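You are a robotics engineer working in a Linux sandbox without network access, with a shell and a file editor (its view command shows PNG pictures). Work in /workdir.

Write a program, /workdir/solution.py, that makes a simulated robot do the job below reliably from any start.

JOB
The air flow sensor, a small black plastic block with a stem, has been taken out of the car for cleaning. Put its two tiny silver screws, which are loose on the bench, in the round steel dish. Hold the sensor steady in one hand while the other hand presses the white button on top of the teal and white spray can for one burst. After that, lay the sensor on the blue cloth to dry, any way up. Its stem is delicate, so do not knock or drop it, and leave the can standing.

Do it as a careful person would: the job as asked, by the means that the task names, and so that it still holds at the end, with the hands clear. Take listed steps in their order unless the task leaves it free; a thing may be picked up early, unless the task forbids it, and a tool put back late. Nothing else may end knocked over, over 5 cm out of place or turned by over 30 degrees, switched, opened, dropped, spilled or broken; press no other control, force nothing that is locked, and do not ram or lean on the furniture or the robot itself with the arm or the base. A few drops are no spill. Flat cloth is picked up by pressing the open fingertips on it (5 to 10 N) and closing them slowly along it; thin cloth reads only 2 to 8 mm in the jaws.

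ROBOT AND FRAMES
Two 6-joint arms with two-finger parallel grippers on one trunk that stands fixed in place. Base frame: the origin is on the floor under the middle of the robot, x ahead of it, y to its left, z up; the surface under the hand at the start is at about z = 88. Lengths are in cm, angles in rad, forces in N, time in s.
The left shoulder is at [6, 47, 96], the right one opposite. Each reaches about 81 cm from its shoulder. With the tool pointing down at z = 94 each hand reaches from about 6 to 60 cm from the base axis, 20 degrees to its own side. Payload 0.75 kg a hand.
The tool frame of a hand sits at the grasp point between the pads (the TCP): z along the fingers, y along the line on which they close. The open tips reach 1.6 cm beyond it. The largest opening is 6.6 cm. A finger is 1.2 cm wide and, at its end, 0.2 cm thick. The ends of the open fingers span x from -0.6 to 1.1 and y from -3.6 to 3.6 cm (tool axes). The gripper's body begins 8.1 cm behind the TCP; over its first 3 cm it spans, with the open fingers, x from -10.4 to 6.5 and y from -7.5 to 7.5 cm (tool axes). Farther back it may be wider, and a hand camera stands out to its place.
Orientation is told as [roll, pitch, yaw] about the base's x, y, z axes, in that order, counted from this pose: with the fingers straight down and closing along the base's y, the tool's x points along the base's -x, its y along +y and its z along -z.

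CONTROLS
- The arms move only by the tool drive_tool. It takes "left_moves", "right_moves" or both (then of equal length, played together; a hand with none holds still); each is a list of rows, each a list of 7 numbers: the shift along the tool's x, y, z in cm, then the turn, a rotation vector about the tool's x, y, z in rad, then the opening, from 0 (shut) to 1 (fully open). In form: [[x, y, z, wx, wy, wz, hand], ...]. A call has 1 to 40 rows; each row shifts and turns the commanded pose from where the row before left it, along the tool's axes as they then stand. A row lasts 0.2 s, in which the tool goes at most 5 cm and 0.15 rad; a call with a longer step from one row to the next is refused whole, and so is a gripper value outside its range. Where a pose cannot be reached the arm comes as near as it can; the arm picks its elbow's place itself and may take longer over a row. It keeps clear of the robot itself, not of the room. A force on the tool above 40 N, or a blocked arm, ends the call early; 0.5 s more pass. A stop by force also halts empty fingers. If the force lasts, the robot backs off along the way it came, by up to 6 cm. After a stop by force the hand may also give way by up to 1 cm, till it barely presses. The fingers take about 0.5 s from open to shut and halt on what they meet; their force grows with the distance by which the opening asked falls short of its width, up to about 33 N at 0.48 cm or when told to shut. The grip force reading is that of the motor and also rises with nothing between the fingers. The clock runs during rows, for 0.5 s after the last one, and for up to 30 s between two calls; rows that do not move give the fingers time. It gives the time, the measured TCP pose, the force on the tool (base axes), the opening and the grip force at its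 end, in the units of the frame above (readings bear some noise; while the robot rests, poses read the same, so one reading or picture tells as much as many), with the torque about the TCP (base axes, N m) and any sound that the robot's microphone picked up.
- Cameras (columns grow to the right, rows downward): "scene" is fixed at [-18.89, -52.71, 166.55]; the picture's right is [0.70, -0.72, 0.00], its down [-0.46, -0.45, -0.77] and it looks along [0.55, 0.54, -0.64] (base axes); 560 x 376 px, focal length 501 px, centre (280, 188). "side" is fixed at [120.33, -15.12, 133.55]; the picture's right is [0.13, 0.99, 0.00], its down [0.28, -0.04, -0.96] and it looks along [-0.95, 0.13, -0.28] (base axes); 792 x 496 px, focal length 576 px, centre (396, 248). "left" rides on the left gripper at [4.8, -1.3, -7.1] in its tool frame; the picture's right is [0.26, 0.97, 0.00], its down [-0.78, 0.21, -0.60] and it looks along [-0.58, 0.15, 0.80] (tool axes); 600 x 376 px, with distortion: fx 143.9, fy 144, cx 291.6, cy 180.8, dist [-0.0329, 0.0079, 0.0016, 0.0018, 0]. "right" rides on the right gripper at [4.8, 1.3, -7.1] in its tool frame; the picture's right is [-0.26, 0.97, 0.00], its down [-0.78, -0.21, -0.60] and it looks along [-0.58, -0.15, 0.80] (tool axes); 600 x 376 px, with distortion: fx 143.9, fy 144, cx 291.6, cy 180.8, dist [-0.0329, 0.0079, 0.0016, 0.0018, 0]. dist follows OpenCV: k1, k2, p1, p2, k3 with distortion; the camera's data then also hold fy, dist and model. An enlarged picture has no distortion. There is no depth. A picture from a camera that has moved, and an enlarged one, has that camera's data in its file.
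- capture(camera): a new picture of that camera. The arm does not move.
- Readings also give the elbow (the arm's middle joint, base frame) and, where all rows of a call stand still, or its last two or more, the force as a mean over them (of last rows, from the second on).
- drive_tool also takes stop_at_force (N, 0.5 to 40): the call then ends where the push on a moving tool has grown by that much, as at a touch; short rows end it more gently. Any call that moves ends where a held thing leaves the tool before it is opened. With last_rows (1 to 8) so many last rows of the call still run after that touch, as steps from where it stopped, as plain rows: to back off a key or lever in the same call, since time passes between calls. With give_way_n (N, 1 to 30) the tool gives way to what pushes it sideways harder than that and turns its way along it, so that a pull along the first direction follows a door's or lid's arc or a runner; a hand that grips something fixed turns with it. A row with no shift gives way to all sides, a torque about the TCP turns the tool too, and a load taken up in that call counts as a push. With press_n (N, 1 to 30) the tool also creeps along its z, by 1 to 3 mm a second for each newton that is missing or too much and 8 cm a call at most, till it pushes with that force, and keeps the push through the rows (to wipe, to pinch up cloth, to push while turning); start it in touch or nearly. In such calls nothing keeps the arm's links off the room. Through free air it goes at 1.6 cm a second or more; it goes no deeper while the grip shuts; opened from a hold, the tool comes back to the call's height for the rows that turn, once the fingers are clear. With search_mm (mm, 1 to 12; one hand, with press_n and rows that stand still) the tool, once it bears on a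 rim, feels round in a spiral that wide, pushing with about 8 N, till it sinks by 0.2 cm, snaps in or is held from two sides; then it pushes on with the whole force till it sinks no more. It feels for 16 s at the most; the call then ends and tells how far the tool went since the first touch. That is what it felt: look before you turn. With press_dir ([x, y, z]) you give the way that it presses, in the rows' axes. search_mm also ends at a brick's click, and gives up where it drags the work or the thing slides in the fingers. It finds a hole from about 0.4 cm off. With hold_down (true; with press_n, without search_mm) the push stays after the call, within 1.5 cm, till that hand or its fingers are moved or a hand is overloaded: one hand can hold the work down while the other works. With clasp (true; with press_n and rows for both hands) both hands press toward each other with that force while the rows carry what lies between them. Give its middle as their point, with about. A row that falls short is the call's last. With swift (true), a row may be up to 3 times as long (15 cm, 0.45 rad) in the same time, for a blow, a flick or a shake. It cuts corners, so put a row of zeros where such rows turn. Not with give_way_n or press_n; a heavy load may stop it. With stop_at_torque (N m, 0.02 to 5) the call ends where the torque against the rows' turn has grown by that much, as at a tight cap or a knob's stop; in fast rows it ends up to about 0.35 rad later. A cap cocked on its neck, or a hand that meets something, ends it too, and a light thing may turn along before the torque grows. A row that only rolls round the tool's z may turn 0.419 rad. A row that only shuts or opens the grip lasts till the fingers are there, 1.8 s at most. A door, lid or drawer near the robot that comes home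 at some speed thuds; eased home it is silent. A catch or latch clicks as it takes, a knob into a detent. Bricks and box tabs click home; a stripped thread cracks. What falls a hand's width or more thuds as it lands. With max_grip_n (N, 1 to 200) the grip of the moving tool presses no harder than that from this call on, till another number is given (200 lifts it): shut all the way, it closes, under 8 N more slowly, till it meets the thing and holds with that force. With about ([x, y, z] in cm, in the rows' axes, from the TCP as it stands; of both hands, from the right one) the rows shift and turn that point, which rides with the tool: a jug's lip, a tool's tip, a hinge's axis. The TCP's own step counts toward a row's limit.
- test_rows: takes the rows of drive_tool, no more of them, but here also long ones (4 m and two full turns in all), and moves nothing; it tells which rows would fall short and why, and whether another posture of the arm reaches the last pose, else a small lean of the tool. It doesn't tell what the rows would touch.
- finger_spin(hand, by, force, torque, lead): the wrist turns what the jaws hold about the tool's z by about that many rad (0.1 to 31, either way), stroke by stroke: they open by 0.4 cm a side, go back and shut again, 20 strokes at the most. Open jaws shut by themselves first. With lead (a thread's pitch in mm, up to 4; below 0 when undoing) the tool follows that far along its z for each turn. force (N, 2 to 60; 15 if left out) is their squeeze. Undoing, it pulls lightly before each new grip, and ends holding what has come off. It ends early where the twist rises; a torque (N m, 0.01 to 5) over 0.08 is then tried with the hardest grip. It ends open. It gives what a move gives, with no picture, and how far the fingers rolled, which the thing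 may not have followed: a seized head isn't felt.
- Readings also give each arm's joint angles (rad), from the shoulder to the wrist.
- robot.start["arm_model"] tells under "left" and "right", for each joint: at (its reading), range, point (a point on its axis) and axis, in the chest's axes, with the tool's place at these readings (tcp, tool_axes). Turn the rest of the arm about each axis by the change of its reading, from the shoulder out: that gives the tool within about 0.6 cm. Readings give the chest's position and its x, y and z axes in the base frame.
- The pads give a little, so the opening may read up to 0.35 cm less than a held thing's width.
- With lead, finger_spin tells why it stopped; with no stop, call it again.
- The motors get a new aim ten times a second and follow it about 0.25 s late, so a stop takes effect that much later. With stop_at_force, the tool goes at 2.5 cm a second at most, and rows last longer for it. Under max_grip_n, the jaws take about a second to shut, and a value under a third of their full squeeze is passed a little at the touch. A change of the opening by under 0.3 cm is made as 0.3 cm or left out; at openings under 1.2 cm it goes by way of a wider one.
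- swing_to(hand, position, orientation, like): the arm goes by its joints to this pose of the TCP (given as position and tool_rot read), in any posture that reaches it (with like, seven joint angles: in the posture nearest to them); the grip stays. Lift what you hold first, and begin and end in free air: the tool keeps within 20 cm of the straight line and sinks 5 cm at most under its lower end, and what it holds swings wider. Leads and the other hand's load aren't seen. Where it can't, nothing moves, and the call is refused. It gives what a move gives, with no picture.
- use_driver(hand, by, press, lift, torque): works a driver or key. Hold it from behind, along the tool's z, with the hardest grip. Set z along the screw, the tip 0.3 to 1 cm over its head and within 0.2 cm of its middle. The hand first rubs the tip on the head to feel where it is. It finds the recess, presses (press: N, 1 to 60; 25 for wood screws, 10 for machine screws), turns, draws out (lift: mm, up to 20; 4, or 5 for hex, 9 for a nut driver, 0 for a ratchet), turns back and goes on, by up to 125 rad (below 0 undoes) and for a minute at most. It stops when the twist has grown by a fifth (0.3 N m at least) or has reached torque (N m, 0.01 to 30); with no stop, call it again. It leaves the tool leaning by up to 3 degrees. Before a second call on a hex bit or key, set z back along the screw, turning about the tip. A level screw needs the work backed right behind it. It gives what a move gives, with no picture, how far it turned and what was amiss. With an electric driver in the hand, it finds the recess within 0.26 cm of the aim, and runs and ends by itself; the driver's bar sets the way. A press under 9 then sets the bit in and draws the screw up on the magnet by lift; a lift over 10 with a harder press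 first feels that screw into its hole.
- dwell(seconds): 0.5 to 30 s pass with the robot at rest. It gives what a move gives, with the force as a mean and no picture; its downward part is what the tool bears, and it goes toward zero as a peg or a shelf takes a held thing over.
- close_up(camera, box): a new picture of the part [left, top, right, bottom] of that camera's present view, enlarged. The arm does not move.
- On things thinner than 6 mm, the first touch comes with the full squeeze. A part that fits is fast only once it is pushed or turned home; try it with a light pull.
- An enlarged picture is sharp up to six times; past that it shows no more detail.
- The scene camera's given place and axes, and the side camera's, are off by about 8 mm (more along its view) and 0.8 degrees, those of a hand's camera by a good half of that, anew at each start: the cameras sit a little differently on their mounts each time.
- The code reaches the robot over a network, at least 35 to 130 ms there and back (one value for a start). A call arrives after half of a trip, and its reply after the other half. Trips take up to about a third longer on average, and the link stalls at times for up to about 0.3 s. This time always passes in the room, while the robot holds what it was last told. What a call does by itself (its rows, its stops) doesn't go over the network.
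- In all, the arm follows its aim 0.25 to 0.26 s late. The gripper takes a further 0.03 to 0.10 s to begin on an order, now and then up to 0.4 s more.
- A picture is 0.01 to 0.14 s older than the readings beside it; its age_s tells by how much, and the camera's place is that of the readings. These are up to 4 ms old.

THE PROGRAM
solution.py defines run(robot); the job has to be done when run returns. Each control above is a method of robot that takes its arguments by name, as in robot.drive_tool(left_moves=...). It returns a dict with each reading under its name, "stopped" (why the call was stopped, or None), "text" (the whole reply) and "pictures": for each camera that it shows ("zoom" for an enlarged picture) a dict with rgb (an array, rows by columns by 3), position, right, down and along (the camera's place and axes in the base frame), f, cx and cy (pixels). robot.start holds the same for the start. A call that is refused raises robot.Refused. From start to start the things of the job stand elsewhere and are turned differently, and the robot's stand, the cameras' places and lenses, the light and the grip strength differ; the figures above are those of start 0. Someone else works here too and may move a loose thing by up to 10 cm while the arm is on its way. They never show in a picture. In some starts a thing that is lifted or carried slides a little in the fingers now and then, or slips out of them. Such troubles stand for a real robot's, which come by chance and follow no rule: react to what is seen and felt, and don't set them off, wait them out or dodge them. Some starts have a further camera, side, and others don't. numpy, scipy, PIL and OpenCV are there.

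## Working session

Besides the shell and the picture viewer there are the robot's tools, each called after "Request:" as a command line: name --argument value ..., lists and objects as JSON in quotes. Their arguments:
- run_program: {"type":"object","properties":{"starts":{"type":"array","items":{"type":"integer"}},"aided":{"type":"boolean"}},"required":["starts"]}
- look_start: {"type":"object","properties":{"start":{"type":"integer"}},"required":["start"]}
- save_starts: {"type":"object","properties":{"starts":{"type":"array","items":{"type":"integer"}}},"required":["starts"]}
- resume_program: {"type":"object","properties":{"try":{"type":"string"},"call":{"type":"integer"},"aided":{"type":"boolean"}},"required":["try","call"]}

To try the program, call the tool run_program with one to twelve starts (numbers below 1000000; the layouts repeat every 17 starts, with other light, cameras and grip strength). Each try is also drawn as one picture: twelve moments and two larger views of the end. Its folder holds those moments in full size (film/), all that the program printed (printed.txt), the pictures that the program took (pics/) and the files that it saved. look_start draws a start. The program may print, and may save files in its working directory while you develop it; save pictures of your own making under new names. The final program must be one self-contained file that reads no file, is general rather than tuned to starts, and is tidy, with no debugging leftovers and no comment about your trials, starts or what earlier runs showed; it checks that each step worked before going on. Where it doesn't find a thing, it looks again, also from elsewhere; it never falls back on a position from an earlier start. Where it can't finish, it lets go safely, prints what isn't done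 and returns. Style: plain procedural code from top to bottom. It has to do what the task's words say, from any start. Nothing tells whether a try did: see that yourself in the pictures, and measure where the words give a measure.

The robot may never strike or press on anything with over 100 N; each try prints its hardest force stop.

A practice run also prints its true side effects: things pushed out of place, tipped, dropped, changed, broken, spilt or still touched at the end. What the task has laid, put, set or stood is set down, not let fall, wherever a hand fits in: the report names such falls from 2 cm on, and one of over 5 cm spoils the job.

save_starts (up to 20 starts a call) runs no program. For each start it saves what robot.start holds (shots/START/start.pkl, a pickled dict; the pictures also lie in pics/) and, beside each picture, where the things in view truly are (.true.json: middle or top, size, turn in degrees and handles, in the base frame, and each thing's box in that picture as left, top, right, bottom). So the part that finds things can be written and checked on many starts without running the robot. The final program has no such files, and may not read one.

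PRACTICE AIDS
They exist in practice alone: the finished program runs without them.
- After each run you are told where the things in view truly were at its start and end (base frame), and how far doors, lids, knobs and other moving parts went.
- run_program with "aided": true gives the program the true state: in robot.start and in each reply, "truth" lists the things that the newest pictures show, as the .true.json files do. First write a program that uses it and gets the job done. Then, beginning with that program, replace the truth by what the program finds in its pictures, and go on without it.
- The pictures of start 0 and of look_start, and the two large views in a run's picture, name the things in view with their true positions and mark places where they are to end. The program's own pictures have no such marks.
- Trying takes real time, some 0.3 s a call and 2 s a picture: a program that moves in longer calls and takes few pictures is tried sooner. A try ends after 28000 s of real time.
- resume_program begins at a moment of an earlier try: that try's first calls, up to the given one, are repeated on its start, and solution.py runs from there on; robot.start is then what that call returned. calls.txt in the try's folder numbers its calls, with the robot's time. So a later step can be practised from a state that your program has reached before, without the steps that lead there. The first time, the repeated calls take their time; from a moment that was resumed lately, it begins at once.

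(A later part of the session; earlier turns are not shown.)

Request:
run_program --starts '[0,8]' --aided true

```text
start 0: the program ran to its end; ended at 38 s after 26 calls; force stops 0; side effects: none; picture: runs/006_start0/film.png
truly, at the start (base frame, cm): cross-head screw middle [26.1, -5.8, 88.9], turned -79.0 degrees; steel parts dish middle [52.2, 12.6, 90.1], turned 128.0 degrees; cross-head screw middle [37.7, 1.0, 88.9], turned -1.0 degrees; air flow sensor middle [31.7, -29.6, 91.0], turned -43.0 degrees; spray button middle [37.0, -13.0, 107.3], slid to -0.0 (shut 0.0, open 0.3); shop cloth middle [53.0, -16.0, 88.1], its own corners [[42.1, -7.2, 88.1], [44.3, -26.9, 88.1], [64.0, -24.9, 88.3], [61.9, -5.0, 88.1]], 100% lying open; cross-head screwdriver middle [42.9, -56.8, 89.3], turned -82.0 degrees; torch middle [50.7, -58.0, 90.2], turned -78.0 degrees; sensor cleaner can middle [37.0, -13.0, 97.1], turned -90.0 degrees; data key middle [58.1, 30.0, 90.7], slid to -0.0 (shut 0.0, open 0.2); read key middle [61.1, 31.7, 90.7], slid to -0.0 (shut 0.0, open 0.2); pliers middle [62.5, -50.0, 88.8], turned 80.0 degrees; erase key middle [61.1, 28.3, 90.7], slid to -0.0 (shut 0.0, open 0.2); fault code reader middle [62.3, 30.0, 89.1], turned -90.0 degrees
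truly, at the end (base frame, cm): cross-head screw middle [26.1, -5.8, 88.9], turned -79.0 degrees; steel parts dish middle [52.2, 12.6, 90.1], turned 128.0 degrees; cross-head screw middle [37.7, 1.0, 88.9], turned -1.0 degrees; air flow sensor middle [35.5, -21.3, 89.5], turned 87.0 degrees; spray button middle [37.0, -13.0, 107.3], slid to -0.0 (shut 0.0, open 0.3); shop cloth middle [52.9, -16.3, 88.1], its own corners [[42.2, -7.2, 88.1], [44.0, -27.0, 88.1], [63.8, -25.3, 88.3], [62.0, -5.4, 88.1]], 100% lying open; cross-head screwdriver middle [42.9, -56.8, 89.3], turned -82.0 degrees; torch middle [50.7, -58.0, 90.2], turned -78.0 degrees; sensor cleaner can middle [37.0, -13.0, 97.1], turned -90.0 degrees; data key middle [58.1, 30.0, 90.7], slid to -0.0 (shut 0.0, open 0.2); read key middle [61.1, 31.7, 90.7], slid to -0.0 (shut 0.0, open 0.2); pliers middle [62.5, -50.0, 88.8], turned 80.0 degrees; erase key middle [61.1, 28.3, 90.7], slid to -0.0 (shut 0.0, open 0.2); fault code reader middle [62.3, 30.0, 89.1], turned -90.0 degrees
truly, parts that move: spray button slides from 0 (shut) to 3 (open) mm: -0 at the start, -0 to -0 on the way, -0 at the end; data key slides from 0 (shut) to 2 (open) mm: -0 at the start, -0 to -0 on the way, -0 at the end; read key slides from 0 (shut) to 2 (open) mm: -0 at the start, -0 to -0 on the way, -0 at the end; erase key slides from 0 (shut) to 2 (open) mm: -0 at the start, -0 to -0 on the way, -0 at the end
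[ 8.25  1.   40.    1.    3.92  3.88  0.61  0.52]
at right at [ 31.34 -28.62  94.29] F [-0.3  3.4  7.4] w 6.59 sag [ -1. -15.   1.   8.  -4.  -9.] lead [-4.  2.  9.  3. -9. -4.] None
shut right at [ 31.38 -28.73  94.09] F [ 0.5 -1.1  1.7] w 0.0 sag [ -1. -15.   1.   8.  -4.  -9.] lead [ 1. -0.  4.  3. -2. -0.] []
16.2
up right at [ 31.16 -28.9  100.43] F [ 2.3  1.4 -8.9] w 0.0 sag [ -2.  -5.  -1.   1. -11.   0.] lead [ -2. -22.  -9.   6.  -6.  -5.] None
0.9 [-0.    0.03  0.89] [3.7 1.8 7. ] []
0.6 [0.05 0.01 0.51] [4.4 1.4 6.4] []
0.3 [0.08 0.05 0.22] [3.7 2.3 5.9] []
0 [ 0.12  0.06 -0.07] [4.7 1.8 5.5] []
-0.3 [ 0.05  0.06 -0.35] [4.8 2.3 6.4] []
-0.6 [-0.    0.03 -0.62] [4.5 1.9 6. ] []
[{'name': 'air flow sensor', 'centre': [35.5, -21.3, 89.5], 'size': [5.0, 4.8, 6.1], 'yaw': 87.0, 'tilt': 68, 'foot_top_z': [86.2, 92.9]}]
open right at [ 52.67 -18.19  90.46] F [2.1 0.5 4.8] w 5.4 sag [ -2. -13.   3.  17.   1. -15.] lead [-2. -0.  7. 12.  1. -5.] []
[{'name': 'air flow sensor', 'centre': [35.5, -21.3, 89.5], 'size': [5.0, 4.8, 6.1], 'yaw': 87.0, 'tilt': 68, 'foot_top_z': [86.2, 92.9]}]

start 8: the program ran to its end; ended at 40 s after 27 calls; force stops 0; side effects: none; picture: runs/006_start8/film.png
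truly, at the start (base frame, cm): cross-head screw middle [50.0, -4.0, 88.9], turned -78.0 degrees; steel parts dish middle [66.7, 12.9, 90.1], turned -140.0 degrees; cross-head screw middle [37.2, 13.6, 88.9], turned -173.0 degrees; air flow sensor middle [54.7, -38.1, 91.0], turned 18.0 degrees; spray button middle [37.0, -13.0, 107.3], slid to -0.0 (shut 0.0, open 0.3); shop cloth middle [53.0, -16.0, 88.1], its own corners [[42.1, -7.2, 88.1], [44.3, -26.9, 88.1], [64.0, -24.9, 88.3], [61.9, -5.0, 88.1]], 100% lying open; sensor cleaner can middle [37.0, -13.0, 97.1], turned -90.0 degrees; data key middle [58.1, 30.0, 90.7], slid to -0.0 (shut 0.0, open 0.2); read key middle [61.1, 31.7, 90.7], slid to -0.0 (shut 0.0, open 0.2); cross-head screwdriver middle [60.8, -56.8, 89.3], turned -82.0 degrees; erase key middle [61.1, 28.3, 90.7], slid to -0.0 (shut 0.0, open 0.2); fault code reader middle [62.3, 30.0, 89.1], turned -90.0 degrees
truly, at the end (base frame, cm): cross-head screw middle [50.0, -4.0, 88.9], turned -78.0 degrees; steel parts dish middle [66.7, 12.9, 90.1], turned -140.0 degrees; cross-head screw middle [37.2, 13.6, 88.9], turned -173.0 degrees; air flow sensor middle [53.7, -15.3, 89.6], turned -165.0 degrees; spray button middle [37.0, -13.0, 107.3], slid to -0.0 (shut 0.0, open 0.3); shop cloth middle [53.0, -16.0, 88.1], its own corners [[42.1, -7.2, 88.1], [44.2, -26.9, 88.1], [64.0, -24.9, 88.3], [61.9, -5.0, 88.1]], 100% lying open; sensor cleaner can middle [37.0, -13.0, 97.1], turned -90.0 degrees; data key middle [58.1, 30.0, 90.7], slid to -0.0 (shut 0.0, open 0.2); read key middle [61.1, 31.7, 90.7], slid to -0.0 (shut 0.0, open 0.2); cross-head screwdriver middle [60.8, -56.8, 89.3], turned -82.0 degrees; erase key middle [61.1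, 28.3, 90.7], slid to -0.0 (shut 0.0, open 0.2); fault code reader middle [62.3, 30.0, 89.1], turned -90.0 degrees
truly, parts that move: spray button slides from 0 (shut) to 3 (open) mm: -0 at the start, -0 to -0 on the way, -0 at the end; data key slides from 0 (shut) to 2 (open) mm: -0 at the start, -0 to -0 on the way, -0 at the end; read key slides from 0 (shut) to 2 (open) mm: -0 at the start, -0 to -0 on the way, -0 at the end; erase key slides from 0 (shut) to 2 (open) mm: -0 at the start, -0 to -0 on the way, -0 at the end
[ 7.68  1.   40.    1.    4.57  3.88  0.11  0.52]
at right at [ 53.87 -37.98  94.39] F [-11.8  -2.2   2.2] w 6.6 sag [ -0. -10.   0.   4.  -5.  -2.] lead [  3.   7.  -8.   9. -10.  -7.] None
shut right at [ 54.09 -37.92  94.52] F [-9.5 -1.7  3. ] w 4.1 sag [ -0. -10.   0.   4.  -5.  -2.] lead [  1.   3.  -1.  14. -10. -16.] []
18.5
up right at [ 53.59 -37.92 100.21] F [ 0.9  1.  -9.3] w 4.08 sag [-2. -5. -7.  2. -5. -3.] lead [ -2. -22. -15.  -3.   0.   2.] None
0.9 [-0.   -0.17  0.72] [4.1 0.5 4. ] []
0.6 [ 0.09 -0.15  0.59] [ 2.8 -1.   5.7] []
0.3 [ 0.02 -0.11  0.33] [ 2.6 -0.1  5.2] []
0 [ 0.04 -0.12  0.04] [ 1.9 -0.9  5.2] []
-0.3 [ 0.09 -0.1  -0.22] [ 2.  -0.3  5.8] []
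-0.6 [ 0.07 -0.03 -0.31] [5.3 0.4 6.9] []
[{'name': 'air flow sensor', 'centre': [53.7, -15.3, 89.6], 'size': [5.0, 4.8, 6.1], 'yaw': -167.0, 'tilt': 76, 'foot_top_z': [85.9, 93.2]}]
open right at [ 52.75 -18.15  91.06] F [-3.1 -0.1 -0.7] w 5.38 sag [  2. -15.  -2.   3.  -2.   9.] lead [ 3.  9.  5.  0. -5. -1.] []
[{'name': 'air flow sensor', 'centre': [53.7, -15.3, 89.6], 'size': [5.0, 4.8, 6.1], 'yaw': -165.0, 'tilt': 74, 'foot_top_z': [85.8, 93.3]}]
```

```bash
cd /workdir; ls; ls dev runs runs/*; wc -l dev/*.py; cat dev/motion.py
```

```text
dev
pics
runs
shots
solution.py
start0
dev:
common.py
exp1.py
exp2.py
exphead.py
jan.py
kin.py
lib0.py
m.png
m0.png
m1.png
m2.png
mont.py
motion.py
overlay.py
rest.py
sens0.py
sensfit.py
shapes.py
shim.py
truepose.py
vision.py

runs:
002_start0
003_start0
004_start0
005_start0
006_start0
006_start8

runs/002_start0:
calls.txt
film
film.png
pics
printed.txt
solution.py

runs/003_start0:
calls.txt
film
film.png
log.pkl
pics
printed.txt
solution.py

runs/004_start0:
calls.txt
film
film.png
log.pkl
pics
printed.txt
solution.py

runs/005_start0:
calls.txt
film
film.png
log.pkl
pics
printed.txt
solution.py

runs/006_start0:
calls.txt
film
film.png
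log.pkl
pics
printed.txt
solution.py

runs/006_start8:
calls.txt
film
film.png
log.pkl
pics
printed.txt
solution.py
    8 dev/common.py
   66 dev/exp1.py
   44 dev/exp2.py
   25 dev/exphead.py
   15 dev/jan.py
   28 dev/kin.py
   57 dev/lib0.py
   14 dev/mont.py
  215 dev/motion.py
   28 dev/overlay.py
    7 dev/rest.py
   14 dev/sens0.py
   64 dev/sensfit.py
    9 dev/shapes.py
   22 dev/shim.py
   38 dev/truepose.py
   68 dev/vision.py
  722 total
import numpy as np
import cv2
from scipy import ndimage
from scipy.spatial.transform import Rotation

BENCH = 88.0
HANDS = ("left", "right")
MIRROR = {"left": -1, "right": 1}
UPPER_ARM, FOREARM, HAND, ELBOW_BEND = 30.59, 30.0, 19.97, 0.1958
JOINT_LOW = np.array([-2.9, -1.7, 0.72, -2.9, 0.25, -2.95])
JOINT_HIGH = np.array([2.9, 1.15, 3.0, 2.9, 2.13, 2.95])
JOINT_FRICTION = np.array([0.003, 0.017, 0.008, 0.005, 0.005, 0.005])
FULL_OPENING, TIP = 6.6, 1.6
DOWN = np.diag([-1.0, 1.0, -1.0])
UP = np.array([0.0, 0.0, 1.0])
DISH_FLOOR, DISH_RIM, DISH_RADIUS = 1.35, 4.2, 7.4
arms = {}
things = {}


class Setback(Exception):
    """A step did not go as planned."""


def turn_x(a):
    return np.array([[1, 0, 0], [0, np.cos(a), -np.sin(a)], [0, np.sin(a), np.cos(a)]])


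def turn_y(a):
    return np.array([[np.cos(a), 0, np.sin(a)], [0, 1, 0], [-np.sin(a), 0, np.cos(a)]])


def turn_z(a):
    return np.array([[np.cos(a), -np.sin(a), 0], [np.sin(a), np.cos(a), 0], [0, 0, 1]])


def turn_by(vector):
    return Rotation.from_rotvec(vector).as_matrix()


def turn_between(a, b):
    return Rotation.from_matrix(a.T @ b).as_rotvec()


def pointing(heading, tilt):
    return turn_z(heading) @ turn_y(-tilt) @ DOWN


def shoulder(hand):
    return np.array([6.0, -47.0 * MIRROR[hand], 96.0])


def links(hand, q):
    s = MIRROR[hand]
    waist = turn_z(s * q[0])
    elbow = shoulder(hand) + UPPER_ARM * (waist @ turn_y(q[1] + ELBOW_BEND))[:, 2]
    forearm = waist @ turn_y(q[1] + q[2])
    wrist = elbow + FOREARM * forearm[:, 2]
    axes = forearm @ turn_z(s * q[3]) @ turn_y(q[4]) @ turn_z(s * q[5])
    return elbow, wrist, wrist + HAND * axes[:, 2], axes


def tool_pose(hand, q):
    return links(hand, q)[2:]


def joints_for(hand, place, axes):
    s = MIRROR[hand]
    d = place - HAND * axes[:, 2] - shoulder(hand)
    c = (d @ d - UPPER_ARM ** 2 - FOREARM ** 2) / (2 * UPPER_ARM * FOREARM)
    bend = np.arccos(np.clip(c, -1, 1))
    lean = np.arctan2(np.hypot(d[0], d[1]), d[2]) - np.arctan2(FOREARM * np.sin(bend), UPPER_ARM + FOREARM * np.cos(bend))
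    heading = np.arctan2(d[1], d[0])
    m = (turn_z(heading) @ turn_y(lean + bend)).T @ axes
    return np.array([s * heading, lean - ELBOW_BEND, bend + ELBOW_BEND, s * np.arctan2(m[1, 2], m[0, 2]),
                     np.arccos(np.clip(m[2, 2], -1, 1)), s * np.arctan2(m[2, 1], -m[2, 0])])


def joint_room(q):
    return min((q - JOINT_LOW).min(), (JOINT_HIGH - q).min())


FINGER_BALLS = np.array([[0.4, 0.15, 1.35, 0.25], [0.5, 0.5, 0.0, 0.55], [0.8, 0.9, -1.8, 0.95],
                         [1.2, 1.45, -4.0, 1.45], [0.8, 1.2, -6.0, 1.3]])
BODY_BALLS = np.array([[0, y, -8.3, 2.7] for y in (-5.4, -2.7, 0, 2.7, 5.4)]
                      + [[4.8, 0, -9.3, 2.3], [-7.0, 0, -11.6, 2.8], [-9.0, 0, -10.6, 2.8],
                         [0, 0, -12.5, 3.6], [0, 0, -16, 4.2], [0, 0, -20, 4.0]])


def arm_balls(hand, q, width):
    elbow, wrist, place, axes = links(hand, q)
    finger = FINGER_BALLS + [0, width / 2, 0, 0]
    tool = np.vstack([finger * [a, b, 1, 1] for a in (1, -1) for b in (1, -1)] + [BODY_BALLS])
    forearm = wrist + np.linspace(0.15, 1, 7)[:, None] * (elbow - wrist)
    return np.vstack([tool[:, :3] @ axes.T + place, forearm]), np.r_[tool[:, 3], np.full(7, 4.0)]


def gap_to_ring(points, centre, inner, outer, top):
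    r = np.hypot(*(points[:, :2] - centre[:2]).T)
    return np.hypot(np.maximum(0, np.maximum(r - outer, inner - r)), np.maximum(0, points[:, 2] - BENCH - top))


def clearance(hand, q, width, touching=()):
    points, radii = arm_balls(hand, q, width)
    fingers = 4 * len(FINGER_BALLS)
    gaps = {"bench": points[:, 2] - BENCH}
    for name, centre in things.items():
        if name == "can":
            gaps[name] = np.minimum(gap_to_ring(points, centre, 0, 3.4, 17), gap_to_ring(points, centre, 0, 1.7, 20))
        elif name == "dish":
            gaps[name] = gap_to_ring(points, centre, DISH_RADIUS - 1.2, DISH_RADIUS + 0.1, DISH_RIM)
        elif name == "sensor":
            gaps[name] = gap_to_ring(points, centre, 0, 3.0, 6.1)
        elif name.startswith("screw"):
            gaps[name] = gap_to_ring(points, centre, 0, 0.4, 1.7)
    least = min((gap - radii)[fingers if name in touching else 0:].min() for name, gap in gaps.items())
    other = HANDS[1 - HANDS.index(hand)]
    there, sizes = arm_balls(other, arms[other]["q"], arms[other]["width"])
    return min(least, (np.linalg.norm(points[:, None] - there, axis=2) - radii[:, None] - sizes).min() - 1.0)


def note(reply):
    for hand in HANDS:
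        arm = arms[hand]
        arm["q"] = np.array(reply[hand + "_joint angles"])[[0, 1, 3, 4, 5, 6]]
        arm["place"] = np.array(reply[hand + "_position"])
        arm["axes"] = Rotation.from_euler("xyz", reply[hand + "_tool_rot"]).as_matrix() @ DOWN
        arm["width"] = reply[hand + "_gripper_width"]
        arm["force"] = np.array(reply[hand + "_wrist_force"])


def wake_arms(robot):
    for hand in HANDS:
        arms[hand] = {"sag": np.array([0, -0.01, 0, 0, 0, 0.0]), "opening": 1.0, "mount": np.zeros(3)}
    note(robot.start)
    for hand in HANDS:
        arms[hand]["aim"] = joints_for(hand, arms[hand]["place"], arms[hand]["axes"])


def drive(robot, hand, aims, openings=None, **options):
    arm = arms[hand]
    openings = [arm["opening"]] * len(aims) if openings is None else openings
    for first in range(0, len(aims), 40):
        rows = []
        for aim, opening in zip(aims[first:first + 40], openings[first:first + 40]):
            (p0, r0), (p1, r1) = tool_pose(hand, arm["aim"]), tool_pose(hand, aim)
            rows.append([float(v) for v in (*(r0.T @ (p1 - p0)), *turn_between(r0, r1), opening)])
            arm["aim"], arm["opening"] = aim, opening
        reply = robot.drive_tool(**{hand + "_moves": rows}, **options)
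        note(reply)
        if reply["stopped"]:
            arm["aim"] = arm["q"] + arm["sag"]
            raise Setback(f"the {hand} arm was stopped: {reply['stopped']}")
    return reply


def steps_between(hand, q0, q1, pace):
    poses = [tool_pose(hand, q) for q in np.linspace(q0, q1, 7)]
    shift = max(np.linalg.norm(b[0] - a[0]) for a, b in zip(poses, poses[1:]))
    turn = max(np.linalg.norm(turn_between(a[1], b[1])) for a, b in zip(poses, poses[1:]))
    count = int(np.ceil(6 * max(shift / pace, turn / min(0.12, 0.06 * pace), 1e-3)))
    return list(np.linspace(q0, q1, count + 1)[1:])


def follow(robot, hand, path, pace=3.0):
    arm = arms[hand]
    aims, q, way = [arm["aim"]], arm["q"], np.zeros(6)
    for goal in path:
        way = np.sign(goal - q) * (np.abs(goal - q) > 0.002)
        lead = arm["sag"] + way * JOINT_FRICTION
        aims += steps_between(hand, aims[-1], q + lead, 3.0)
        aims += steps_between(hand, aims[-1], goal + lead, pace)
        q = goal
    reply = drive(robot, hand, aims[1:] + [aims[-1]])
    arm["sag"] = arm["sag"] + q - arm["q"]
    return reply


def reach(robot, hand, place, axes, pace=1.5, within=0.2):
    goal = joints_for(hand, place, axes)
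    for _ in range(4):
        follow(robot, hand, [goal], pace)
        if np.linalg.norm(arms[hand]["place"] - place) < within:
            break


def set_fingers(robot, hand, width, rows=1, **options):
    arm = arms[hand]
    openings = list(np.linspace(arm["opening"], width / FULL_OPENING, rows + 1)[1:]) + [width / FULL_OPENING] * 2
    return drive(robot, hand, [arm["aim"]] * len(openings), openings, **options)


def path_clearance(hand, path, width):
    return min(clearance(hand, q, width) for a, b in zip(path, path[1:])
               for q in np.linspace(a, b, int(np.abs(b - a)[:5].max() / 0.05 + abs(b - a)[5] / 0.2) + 2))


def travel(robot, hand, goal, pace=3.0, load=0.0):
    arm = arms[hand]
    start, width = arm["q"], arm["width"]
    wanted = min(3.0 + load, clearance(hand, start, width) - 0.2, clearance(hand, goal, width) - 0.2)
    paths = [[start, goal]]
    for lift in (5, 10, 16, 23):
        for back in (0, 8, 16):
            raised = []
            for q in (start, goal):
                place, axes = tool_pose(hand, q)
                outward = (place - shoulder(hand)) * [1, 1, 0]
                raised.append(joints_for(hand, place + lift * UP - back * outward / np.linalg.norm(outward), axes))
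            raised = [np.clip(q, JOINT_LOW, JOINT_HIGH) for q in raised]
            paths += [[start, raised[1], goal], [start, raised[0], goal], [start, *raised, goal]]
    for path in paths:
        if path_clearance(hand, path, width) >= wanted:
            return follow(robot, hand, path[1:], pace)
    raise Setback(f"no clear way for the {hand} arm")
```

```bash
cd /workdir; cat dev/vision.py dev/shapes.py dev/exphead.py dev/exp1.py dev/exp2.py dev/shim.py dev/common.py
```

```text
def ring(radius, z, x=0.0, y=0.0, count=28):
    a = np.linspace(0, 2 * np.pi, count, endpoint=False)
    return np.c_[x + radius * np.cos(a), y + radius * np.sin(a), np.full(count, z)]


def prism(corners, low, high):
    return np.array([[x, y, z] for z in (low, high) for x, y in corners])


def as_view(picture, hand=None):
    axes = Rotation.from_matrix(np.array([picture["right"], picture["down"], picture["along"]]).T).as_matrix()
    view = {"rgb": np.asarray(picture["rgb"]), "place": np.array(picture["position"], float), "axes": axes,
            "f": picture["f"], "centre": np.array([picture["cx"], picture["cy"]]) - 0.5}
    view["size"] = np.array(view["rgb"].shape[1::-1])
    view["free"] = np.ones(view["rgb"].shape[:2], np.uint8)
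    return view


def pixels(view, points):
    d = (points - view["place"]) @ view["axes"]
    return view["centre"] + view["f"] * d[..., :2] / np.maximum(d[..., 2:], 0.3)


def on_level(view, pixel, z):
    pixel = np.asarray(pixel, float)
    ray = np.concatenate([(pixel - view["centre"]) / view["f"], np.ones(pixel.shape[:-1] + (1,))], -1) @ view["axes"].T
    return view["place"] + ray * (z - view["place"][2]) / np.minimum(ray[..., 2:], -1e-3)


def pixels_per_cm(view, point):
    return view["f"] / max((point - view["place"]) @ view["axes"][:, 2], 0.3)


def sample(image, uv):
    return ndimage.map_coordinates(image, [uv[..., 1], uv[..., 0]], order=1, output=float)


def outline(view, shape, place, axes, spacing=2.5):
    hulls = []
    for part in shape["solids"] + shape.get("lines", []):
        points = part @ axes.T + place
        uv = pixels(view, points)
        order = cv2.convexHull(uv.astype(np.float32), returnPoints=False)[:, 0]
        edge = np.roll(uv[order], -1, 0) - uv[order]
        length = np.linalg.norm(edge, axis=1) + 1e-9
        hulls.append((points[order], uv[order], np.c_[edge[:, 1], -edge[:, 0]] / length[:, None], length))
    found, normals = [], []
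    for i, (points, uv, normal, length) in enumerate(hulls):
        way = np.r_[0, np.cumsum(length)]
        at = np.arange(spacing / 2, way[-1], max(spacing, way[-1] / 300))
        k = np.searchsorted(way, at) - 1
        p = points[k] + ((at - way[k]) / length[k])[:, None] * (np.roll(points, -1, 0)[k] - points[k])
        keep = np.ones(len(p), bool)
        if i < len(shape["solids"]):
            for j, (_, uv2, normal2, _) in enumerate(hulls[:len(shape["solids"])]):
                if j != i:
                    keep &= (pixels(view, p) @ normal2.T - (uv2 * normal2).sum(1)).max(1) > (0.3 if j < i else -0.3)
        found.append(p[keep])
        normals.append(normal[k][keep])
    return np.vstack(found), np.vstack(normals)


def slopes(view, blur=1.2):
    grey = np.log(view["rgb"].astype(np.float32).mean(2) + 25)
    grey = cv2.GaussianBlur(grey, (0, 0), blur)
    gx, gy = (cv2.Sobel(grey, cv2.CV_32F, 1 - k, k) * view["free"] / 8 for k in (0, 1))
    return gx, gy

EARS = [np.vstack([ring(0.55, 0, -2.01, 1.3, 14)[:, :2], [[-1.38, 1.67], [-1.27, -0.36]]]),
        np.vstack([ring(0.55, 0, 1.9, -1.6, 14)[:, :2], [[0.28, -1.47], [1.88, -0.6]]])]
SENSOR = {"solids": [
    prism([(-1.53, 1.36), (-1.39, 1.54), (1.46, 1.48), (1.68, 1.25), (2.02, -0.44), (1.57, -1.01), (0.91, -1.31),
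           (-0.91, -1.3), (-1.18, -1.11)], 4.7, 6.1),
    prism([(-0.98, 1), (1.48, 1), (1.48, 2.67), (-0.98, 2.67)], 5.05, 5.78),
    prism(EARS[0], 4.68, 5.23), prism(EARS[1], 4.68, 5.23),
    np.vstack([ring(0.83, 0.05), ring(0.83, 4.8)])]}

def zoom(robot,cam,X,half):
    if cam in HANDS:
        a=arms[cam]; s=MIRROR[cam]
        pos=a['place']+a['axes']@[4.8,1.3*s,-7.1]; Rc=a['axes']@np.array([[-0.256*s,0.967,0],[-0.776,-0.205*s,-0.596],[-0.577,-0.153*s,0.802]]).T
        f,cx,cy,W,H=143.9,291.6,180.8,600,376
    else:
        p=robot.start['pictures'][cam]; pos=p['position']; Rc=np.array([p['right'],p['down'],p['along']]).T; f,cx,cy=p['f'],p['cx'],p['cy']; H,W=p['rgb'].shape[:2]
    d=(X-pos)@Rc; u=cx+f*d[0]/d[2]; v=cy+f*d[1]/d[2]
    hh=np.clip(f*half/d[2],H/12,H/2); w=hh*W/H
    u=np.clip(u,w,W-w); v=np.clip(v,hh,H-hh)
    return robot.close_up(camera=cam,box=[int(u-w),int(v-hh),int(u+w),int(v+hh)])
def best(hands,target,width,touching,tilts,back=8,pref=0.3):
    out=[]
    for h in hands:
        for hd in np.radians(np.arange(-180,180,15)):
            for t in np.radians(tilts):
                R=pointing(hd,t); P=target-1.0*R[:,2]; q=joints_for(h,P,R); q2=joints_for(h,P-back*R[:,2],R)
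                room=min(joint_room(q),joint_room(q2))
                if room<0: continue
                c=min(clearance(h,q,width,touching),clearance(h,q2,width,touching))
                out.append((min(c,2.5)+2*min(room,0.4)-abs(t-pref)-0.3*abs(q[5])-0.3*abs(q[3]),h,P,R,np.degrees(hd),np.degrees(t),c,room))
    o=max(out,key=lambda o:o[0]); print('best',o[1],o[2],np.round(o[4:],2)); return o[1:4]
def show(h,tag,r=None):
    a=arms[h]; print(tag,h,'at',a['place'],'F',a['force'],'w',a['width'],'sag',(a['sag']*1000).round(),'lead',((a['aim']-a['q'])*1000).round(), r and [l for l in r['text'].split('\n') if 'ound' in l or 'hear' in l])

def zoom(robot,cam,X,half):
    if cam in HANDS:
        a=arms[cam]; s=MIRROR[cam]
        pos=a['place']+a['axes']@[4.8,1.3*s,-7.1]; Rc=a['axes']@np.array([[-0.256*s,0.967,0],[-0.776,-0.205*s,-0.596],[-0.577,-0.153*s,0.802]]).T
        f,cx,cy,W,H=143.9,291.6,180.8,600,376
    else:
        p=robot.start['pictures'][cam]; pos=p['position']; Rc=np.array([p['right'],p['down'],p['along']]).T; f,cx,cy=p['f'],p['cx'],p['cy']; H,W=p['rgb'].shape[:2]
    d=(X-pos)@Rc; u=cx+f*d[0]/d[2]; v=cy+f*d[1]/d[2]
    hh=np.clip(f*half/d[2],H/12,H/2); w=hh*W/H
    u=np.clip(u,w,W-w); v=np.clip(v,hh,H-hh)
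    return robot.close_up(camera=cam,box=[int(u-w),int(v-hh),int(u+w),int(v+hh)])
def best(hands,target,width,touching,tilts,back=8,pref=0.3):
    out=[]
    for h in hands:
        for hd in np.radians(np.arange(-180,180,15)):
            for t in np.radians(tilts):
                R=pointing(hd,t); P=target-1.0*R[:,2]; q=joints_for(h,P,R); q2=joints_for(h,P-back*R[:,2],R)
                room=min(joint_room(q),joint_room(q2))
                if room<0: continue
                c=min(clearance(h,q,width,touching),clearance(h,q2,width,touching))
                out.append((min(c,2.5)+2*min(room,0.4)-abs(t-pref)-0.3*abs(q[5])-0.3*abs(q[3]),h,P,R,np.degrees(hd),np.degrees(t),c,room))
    o=max(out,key=lambda o:o[0]); print('best',o[1],o[2],np.round(o[4:],2)); return o[1:4]
def show(h,tag,r=None):
    a=arms[h]; print(tag,h,'at',a['place'],'F',a['force'],'w',a['width'],'sag',(a['sag']*1000).round(),'lead',((a['aim']-a['q'])*1000).round(), r and [l for l in r['text'].split('\n') if 'ound' in l or 'hear' in l])
def run(robot):
    wake_arms(robot); T=robot.start['truth']
    get=lambda n:[np.array(t['centre']) for t in T if t['name']==n]
    things['can']=get('sensor cleaner can')[0]; things['dish']=get('steel parts dish')[0]; things['sensor']=get('air flow sensor')[0]
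    for i,c in enumerate(get('cross-head screw')): things[f'screw{i}']=c
    home={h:arms[h]['q'] for h in HANDS}
    for h in HANDS:
        TAG[0]='tips'; zoom(robot,h,arms[h]['place']+arms[h]['axes']@[0,0,1.6],4)
    for name in [n for n in things if 'screw' in n]:
        S=things[name]*[1,1,0]+[0,0,89.5]
        h,P,R=best(['left'],S,3.0,('bench',name),[0,10,20,30,38,45])
        travel(robot,h,joints_for(h,P-9*R[:,2],R)); set_fingers(robot,h,3.0); show(h,'hover')
        TAG[0]='screw9'; zoom(robot,h,S,5)
        reach(robot,h,P-3.5*R[:,2],R); show(h,'near'); TAG[0]='screw3'; zoom(robot,h,S,2.5)
        reach(robot,h,P,R,0.7); show(h,'down'); TAG[0]='screw0'; zoom(robot,h,S,2.2)
        set_fingers(robot,h,0,6); show(h,'shut'); del things[name]
        follow(robot,h,[joints_for(h,P+6*UP,R)],1.5); show(h,'up'); TAG[0]='held'; zoom(robot,h,arms[h]['place']+R[:,2],2.2)
        D=things['dish']*[1,1,0]+[0,0,89.5+DISH_FLOOR+0.3]
        _,P,R=best([h],D,1.5,('bench',),[0,10,20,30,38,45])
        travel(robot,h,joints_for(h,P+6*UP,R),2.0); show(h,'over'); TAG[0]='dish'; zoom(robot,h,D,9)
        reach(robot,h,P,R,0.7); show(h,'in'); set_fingers(robot,h,2.0,4)
        follow(robot,h,[joints_for(h,P+6*UP,R)],1.5); TAG[0]='indish'; zoom(robot,h,D,5)
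    h='left'
    B=things['can']*[1,1,0]+[0,0,108]
    hd=np.arctan2(*(B-shoulder(h))[[1,0]])
    for t in np.radians(np.arange(20,80,2)):
        R=pointing(hd,t); P=B-R@[0.6,0,1.6]; q=joints_for(h,P,R)
        if q[2]>0.88 and q[4]<2: break
    print('press tilt',np.degrees(t),q)
    travel(robot,h,joints_for(h,P-9*R[:,2]+2*UP,R)); TAG[0]='button9'; zoom(robot,h,B-2*UP,5)
    reach(robot,h,P-2*R[:,2]+2*UP,R); TAG[0]='button3'; zoom(robot,h,B-1*UP,3.5)
    set_fingers(robot,h,0); reach(robot,h,P+1*UP,R); zoom(robot,h,B,3); show(h,'above')
    TAG[0]='press'
    sag=arms[h]['sag']; lead=sag+JOINT_FRICTION*np.sign(joints_for(h,P-UP,R)-joints_for(h,P,R))
    for d in [0.5,0,-0.5,-1,-1.5,-2,-2.5,-3,-3.5,-4]:
        q=joints_for(h,P+d*UP,R)
        r=drive(robot,h,[q+lead]*2); show(h,f'press {d}',r)
        if d==-2: print(r['text'])
        if d in (0,-2,-4): zoom(robot,'side',B,5)
    follow(robot,h,[joints_for(h,P+4*UP,R)],1.5); show(h,'off')
    travel(robot,h,home[h])

exec_=None
def run(robot):
    wake_arms(robot); T=robot.start['truth']
    get=lambda n:[t for t in T if t['name']==n][0]
    things['can']=np.array(get('sensor cleaner can')['centre']); things['dish']=np.array(get('steel parts dish')['centre'])
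    t=get('air flow sensor'); Rs=turn_z(np.radians(t['yaw'])); S=np.array(t['centre'])*[1,1,0]+[0,0,88]-Rs@[-0.05,0.26,0]; things['sensor']=S
    C=np.array(get('shop cloth')['centre']); h='right'; home=arms[h]['q']
    A=np.vstack(SENSOR['solids']); out=[]
    for d,down in ((1,[0.93,0.27,-0.25]),(-1,[-0.95,-0.2,-0.27])):
        down=np.array(down)/np.linalg.norm(down)
        for a in np.radians([25,32,40,48]):
            for flip in (1,-1):
                z=np.array([d*np.sin(a),0,-np.cos(a)]); y=np.array([0,flip,0.]); Rg=np.c_[np.cross(y,z),y,z]; Pg=np.array([-0.3,0.68,5.55])-0.9*z
                R=Rs@Rg; P=S+Rs@Pg; q=joints_for(h,P,R); q2=joints_for(h,P-8*R[:,2],R)
                room=min(joint_room(q),joint_room(q2))
                if room<0: continue
                c=min(clearance(h,q,6.6,('sensor',)),clearance(h,q2,6.6))
                if c<1: continue
                lay=Rotation.align_vectors([-UP],[down])[0].as_matrix(); keep=things.pop('sensor')
                for yaw in np.radians(np.arange(0,360,20)):
                    Rl=turn_z(yaw)@lay; O=C*[1,1,0]-(Rl@[0,0,4])*[1,1,0]+UP*(88.25-(A@Rl.T)[:,2].min())
                    R2=Rl@Rg; P2=O+Rl@Pg; q3=joints_for(h,P2,R2); q4=joints_for(h,P2+7*UP,R2); room2=min(joint_room(q3),joint_room(q4))
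                    if room2<0: continue
                    c2=min(clearance(h,q3,5,('bench',)),clearance(h,q4,5))
                    out.append((min(c,3)+min(c2,3)+3*min(room,.3)+3*min(room2,.3)+0.5*d-abs(a-0.65),d,np.degrees(a),flip,c,c2,room,room2,P,R,P2,R2,Pg,Rg))
                things['sensor']=keep
    o=max(out,key=lambda o:o[0]); print(np.array(o[:8])); P,R,P2,R2,Pg,Rg=o[8:]
    travel(robot,h,joints_for(h,P-8*R[:,2],R)); TAG[0]='sensor8'; zoom(robot,h,S+4*UP,6)
    reach(robot,h,P-3.5*R[:,2],R); TAG[0]='sensor3'; zoom(robot,h,S+4*UP,4.5)
    reach(robot,h,P,R,0.7); zoom(robot,h,S+4*UP,4.5); show(h,'at')
    r=set_fingers(robot,h,0,8,max_grip_n=20); show(h,'shut',r); print(r[h+'_grasp_force']); del things['sensor']
    follow(robot,h,[joints_for(h,P+6*UP,R)],1.5); TAG[0]='heldsensor'; zoom(robot,h,arms[h]['place']+2*R[:,2],4.5); show(h,'up')
    travel(robot,h,joints_for(h,P2+7*UP,R2),2.0,3); zoom(robot,h,arms[h]['place']+2*R2[:,2],4.5)
    reach(robot,h,P2+1.2*UP,R2,1.0); zoom(robot,'side',P2,6)
    for dz in (0.9,0.6,0.3,0,-0.3,-0.6):
        q=joints_for(h,P2+dz*UP,R2); way=np.sign(joints_for(h,P2-UP,R2)-joints_for(h,P2+UP,R2))
        r=drive(robot,h,[q+arms[h]['sag']+way*JOINT_FRICTION]); print(dz,arms[h]['place']-P2,arms[h]['force'],[l for l in r['text'].split('\n') if 'heard' in l])
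    zoom(robot,'side',P2,6); print([t for t in robot.last_truth if t['name']=='air flow sensor'])
    r=set_fingers(robot,h,5.4,8); show(h,'open',r)
    zoom(robot,'side',P2,6)
    follow(robot,h,[joints_for(h,arms[h]['place']-7*R2[:,2]+UP,R2)],1.0); TAG[0]='laid'; zoom(robot,h,P2,6); zoom(robot,'side',P2,6)
    print([t for t in robot.last_truth if t['name']=='air flow sensor'])
    travel(robot,h,home)

import pickle as _pickle
class _Spy:
    def __init__(s,r): s.r=r; s.start=r.start; s.Refused=r.Refused; s.log=[]; s.truth={}; s.n=0; s.keep(r.start)
    def keep(s,r):
        if 'truth' in r: s.last_truth=r['truth']
    def __getattr__(s,k):
        f=getattr(s.r,k)
        def g(**a):
            r=f(**a); s.n+=1; s.keep(r)
            e={x:y for x,y in r.items() if x!='pictures'}; e['call']=(k,a); e['n']=s.n; e['tag']=TAG[0]
            e['pictures']={c:dict(p) for c,p in r.get('pictures',{}).items()}
            e['arms']={h:dict(v) for h,v in arms.items()}; e['things']=dict(things)
            s.log.append(e); return r
        return g
TAG=['']
_run=run
def run(robot):
    np.set_printoptions(precision=2,suppress=True,linewidth=200)
    spy=_Spy(robot)
    try: _run(spy)
    finally: _pickle.dump({'start':robot.start,'log':spy.log},open('log.pkl','wb'))
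import pickle,json,glob,numpy as np,cv2
def load(i):
    s=pickle.load(open(f'/workdir/shots/{i}/start.pkl','rb'))
    seen={}
    for f in sorted(glob.glob(f'/workdir/shots/{i}/pics/*.true.json')):
        for t in json.load(open(f))['things']:
            seen[(t['name'],tuple(t['centre']))]=t
    return s,list(seen.values())
```

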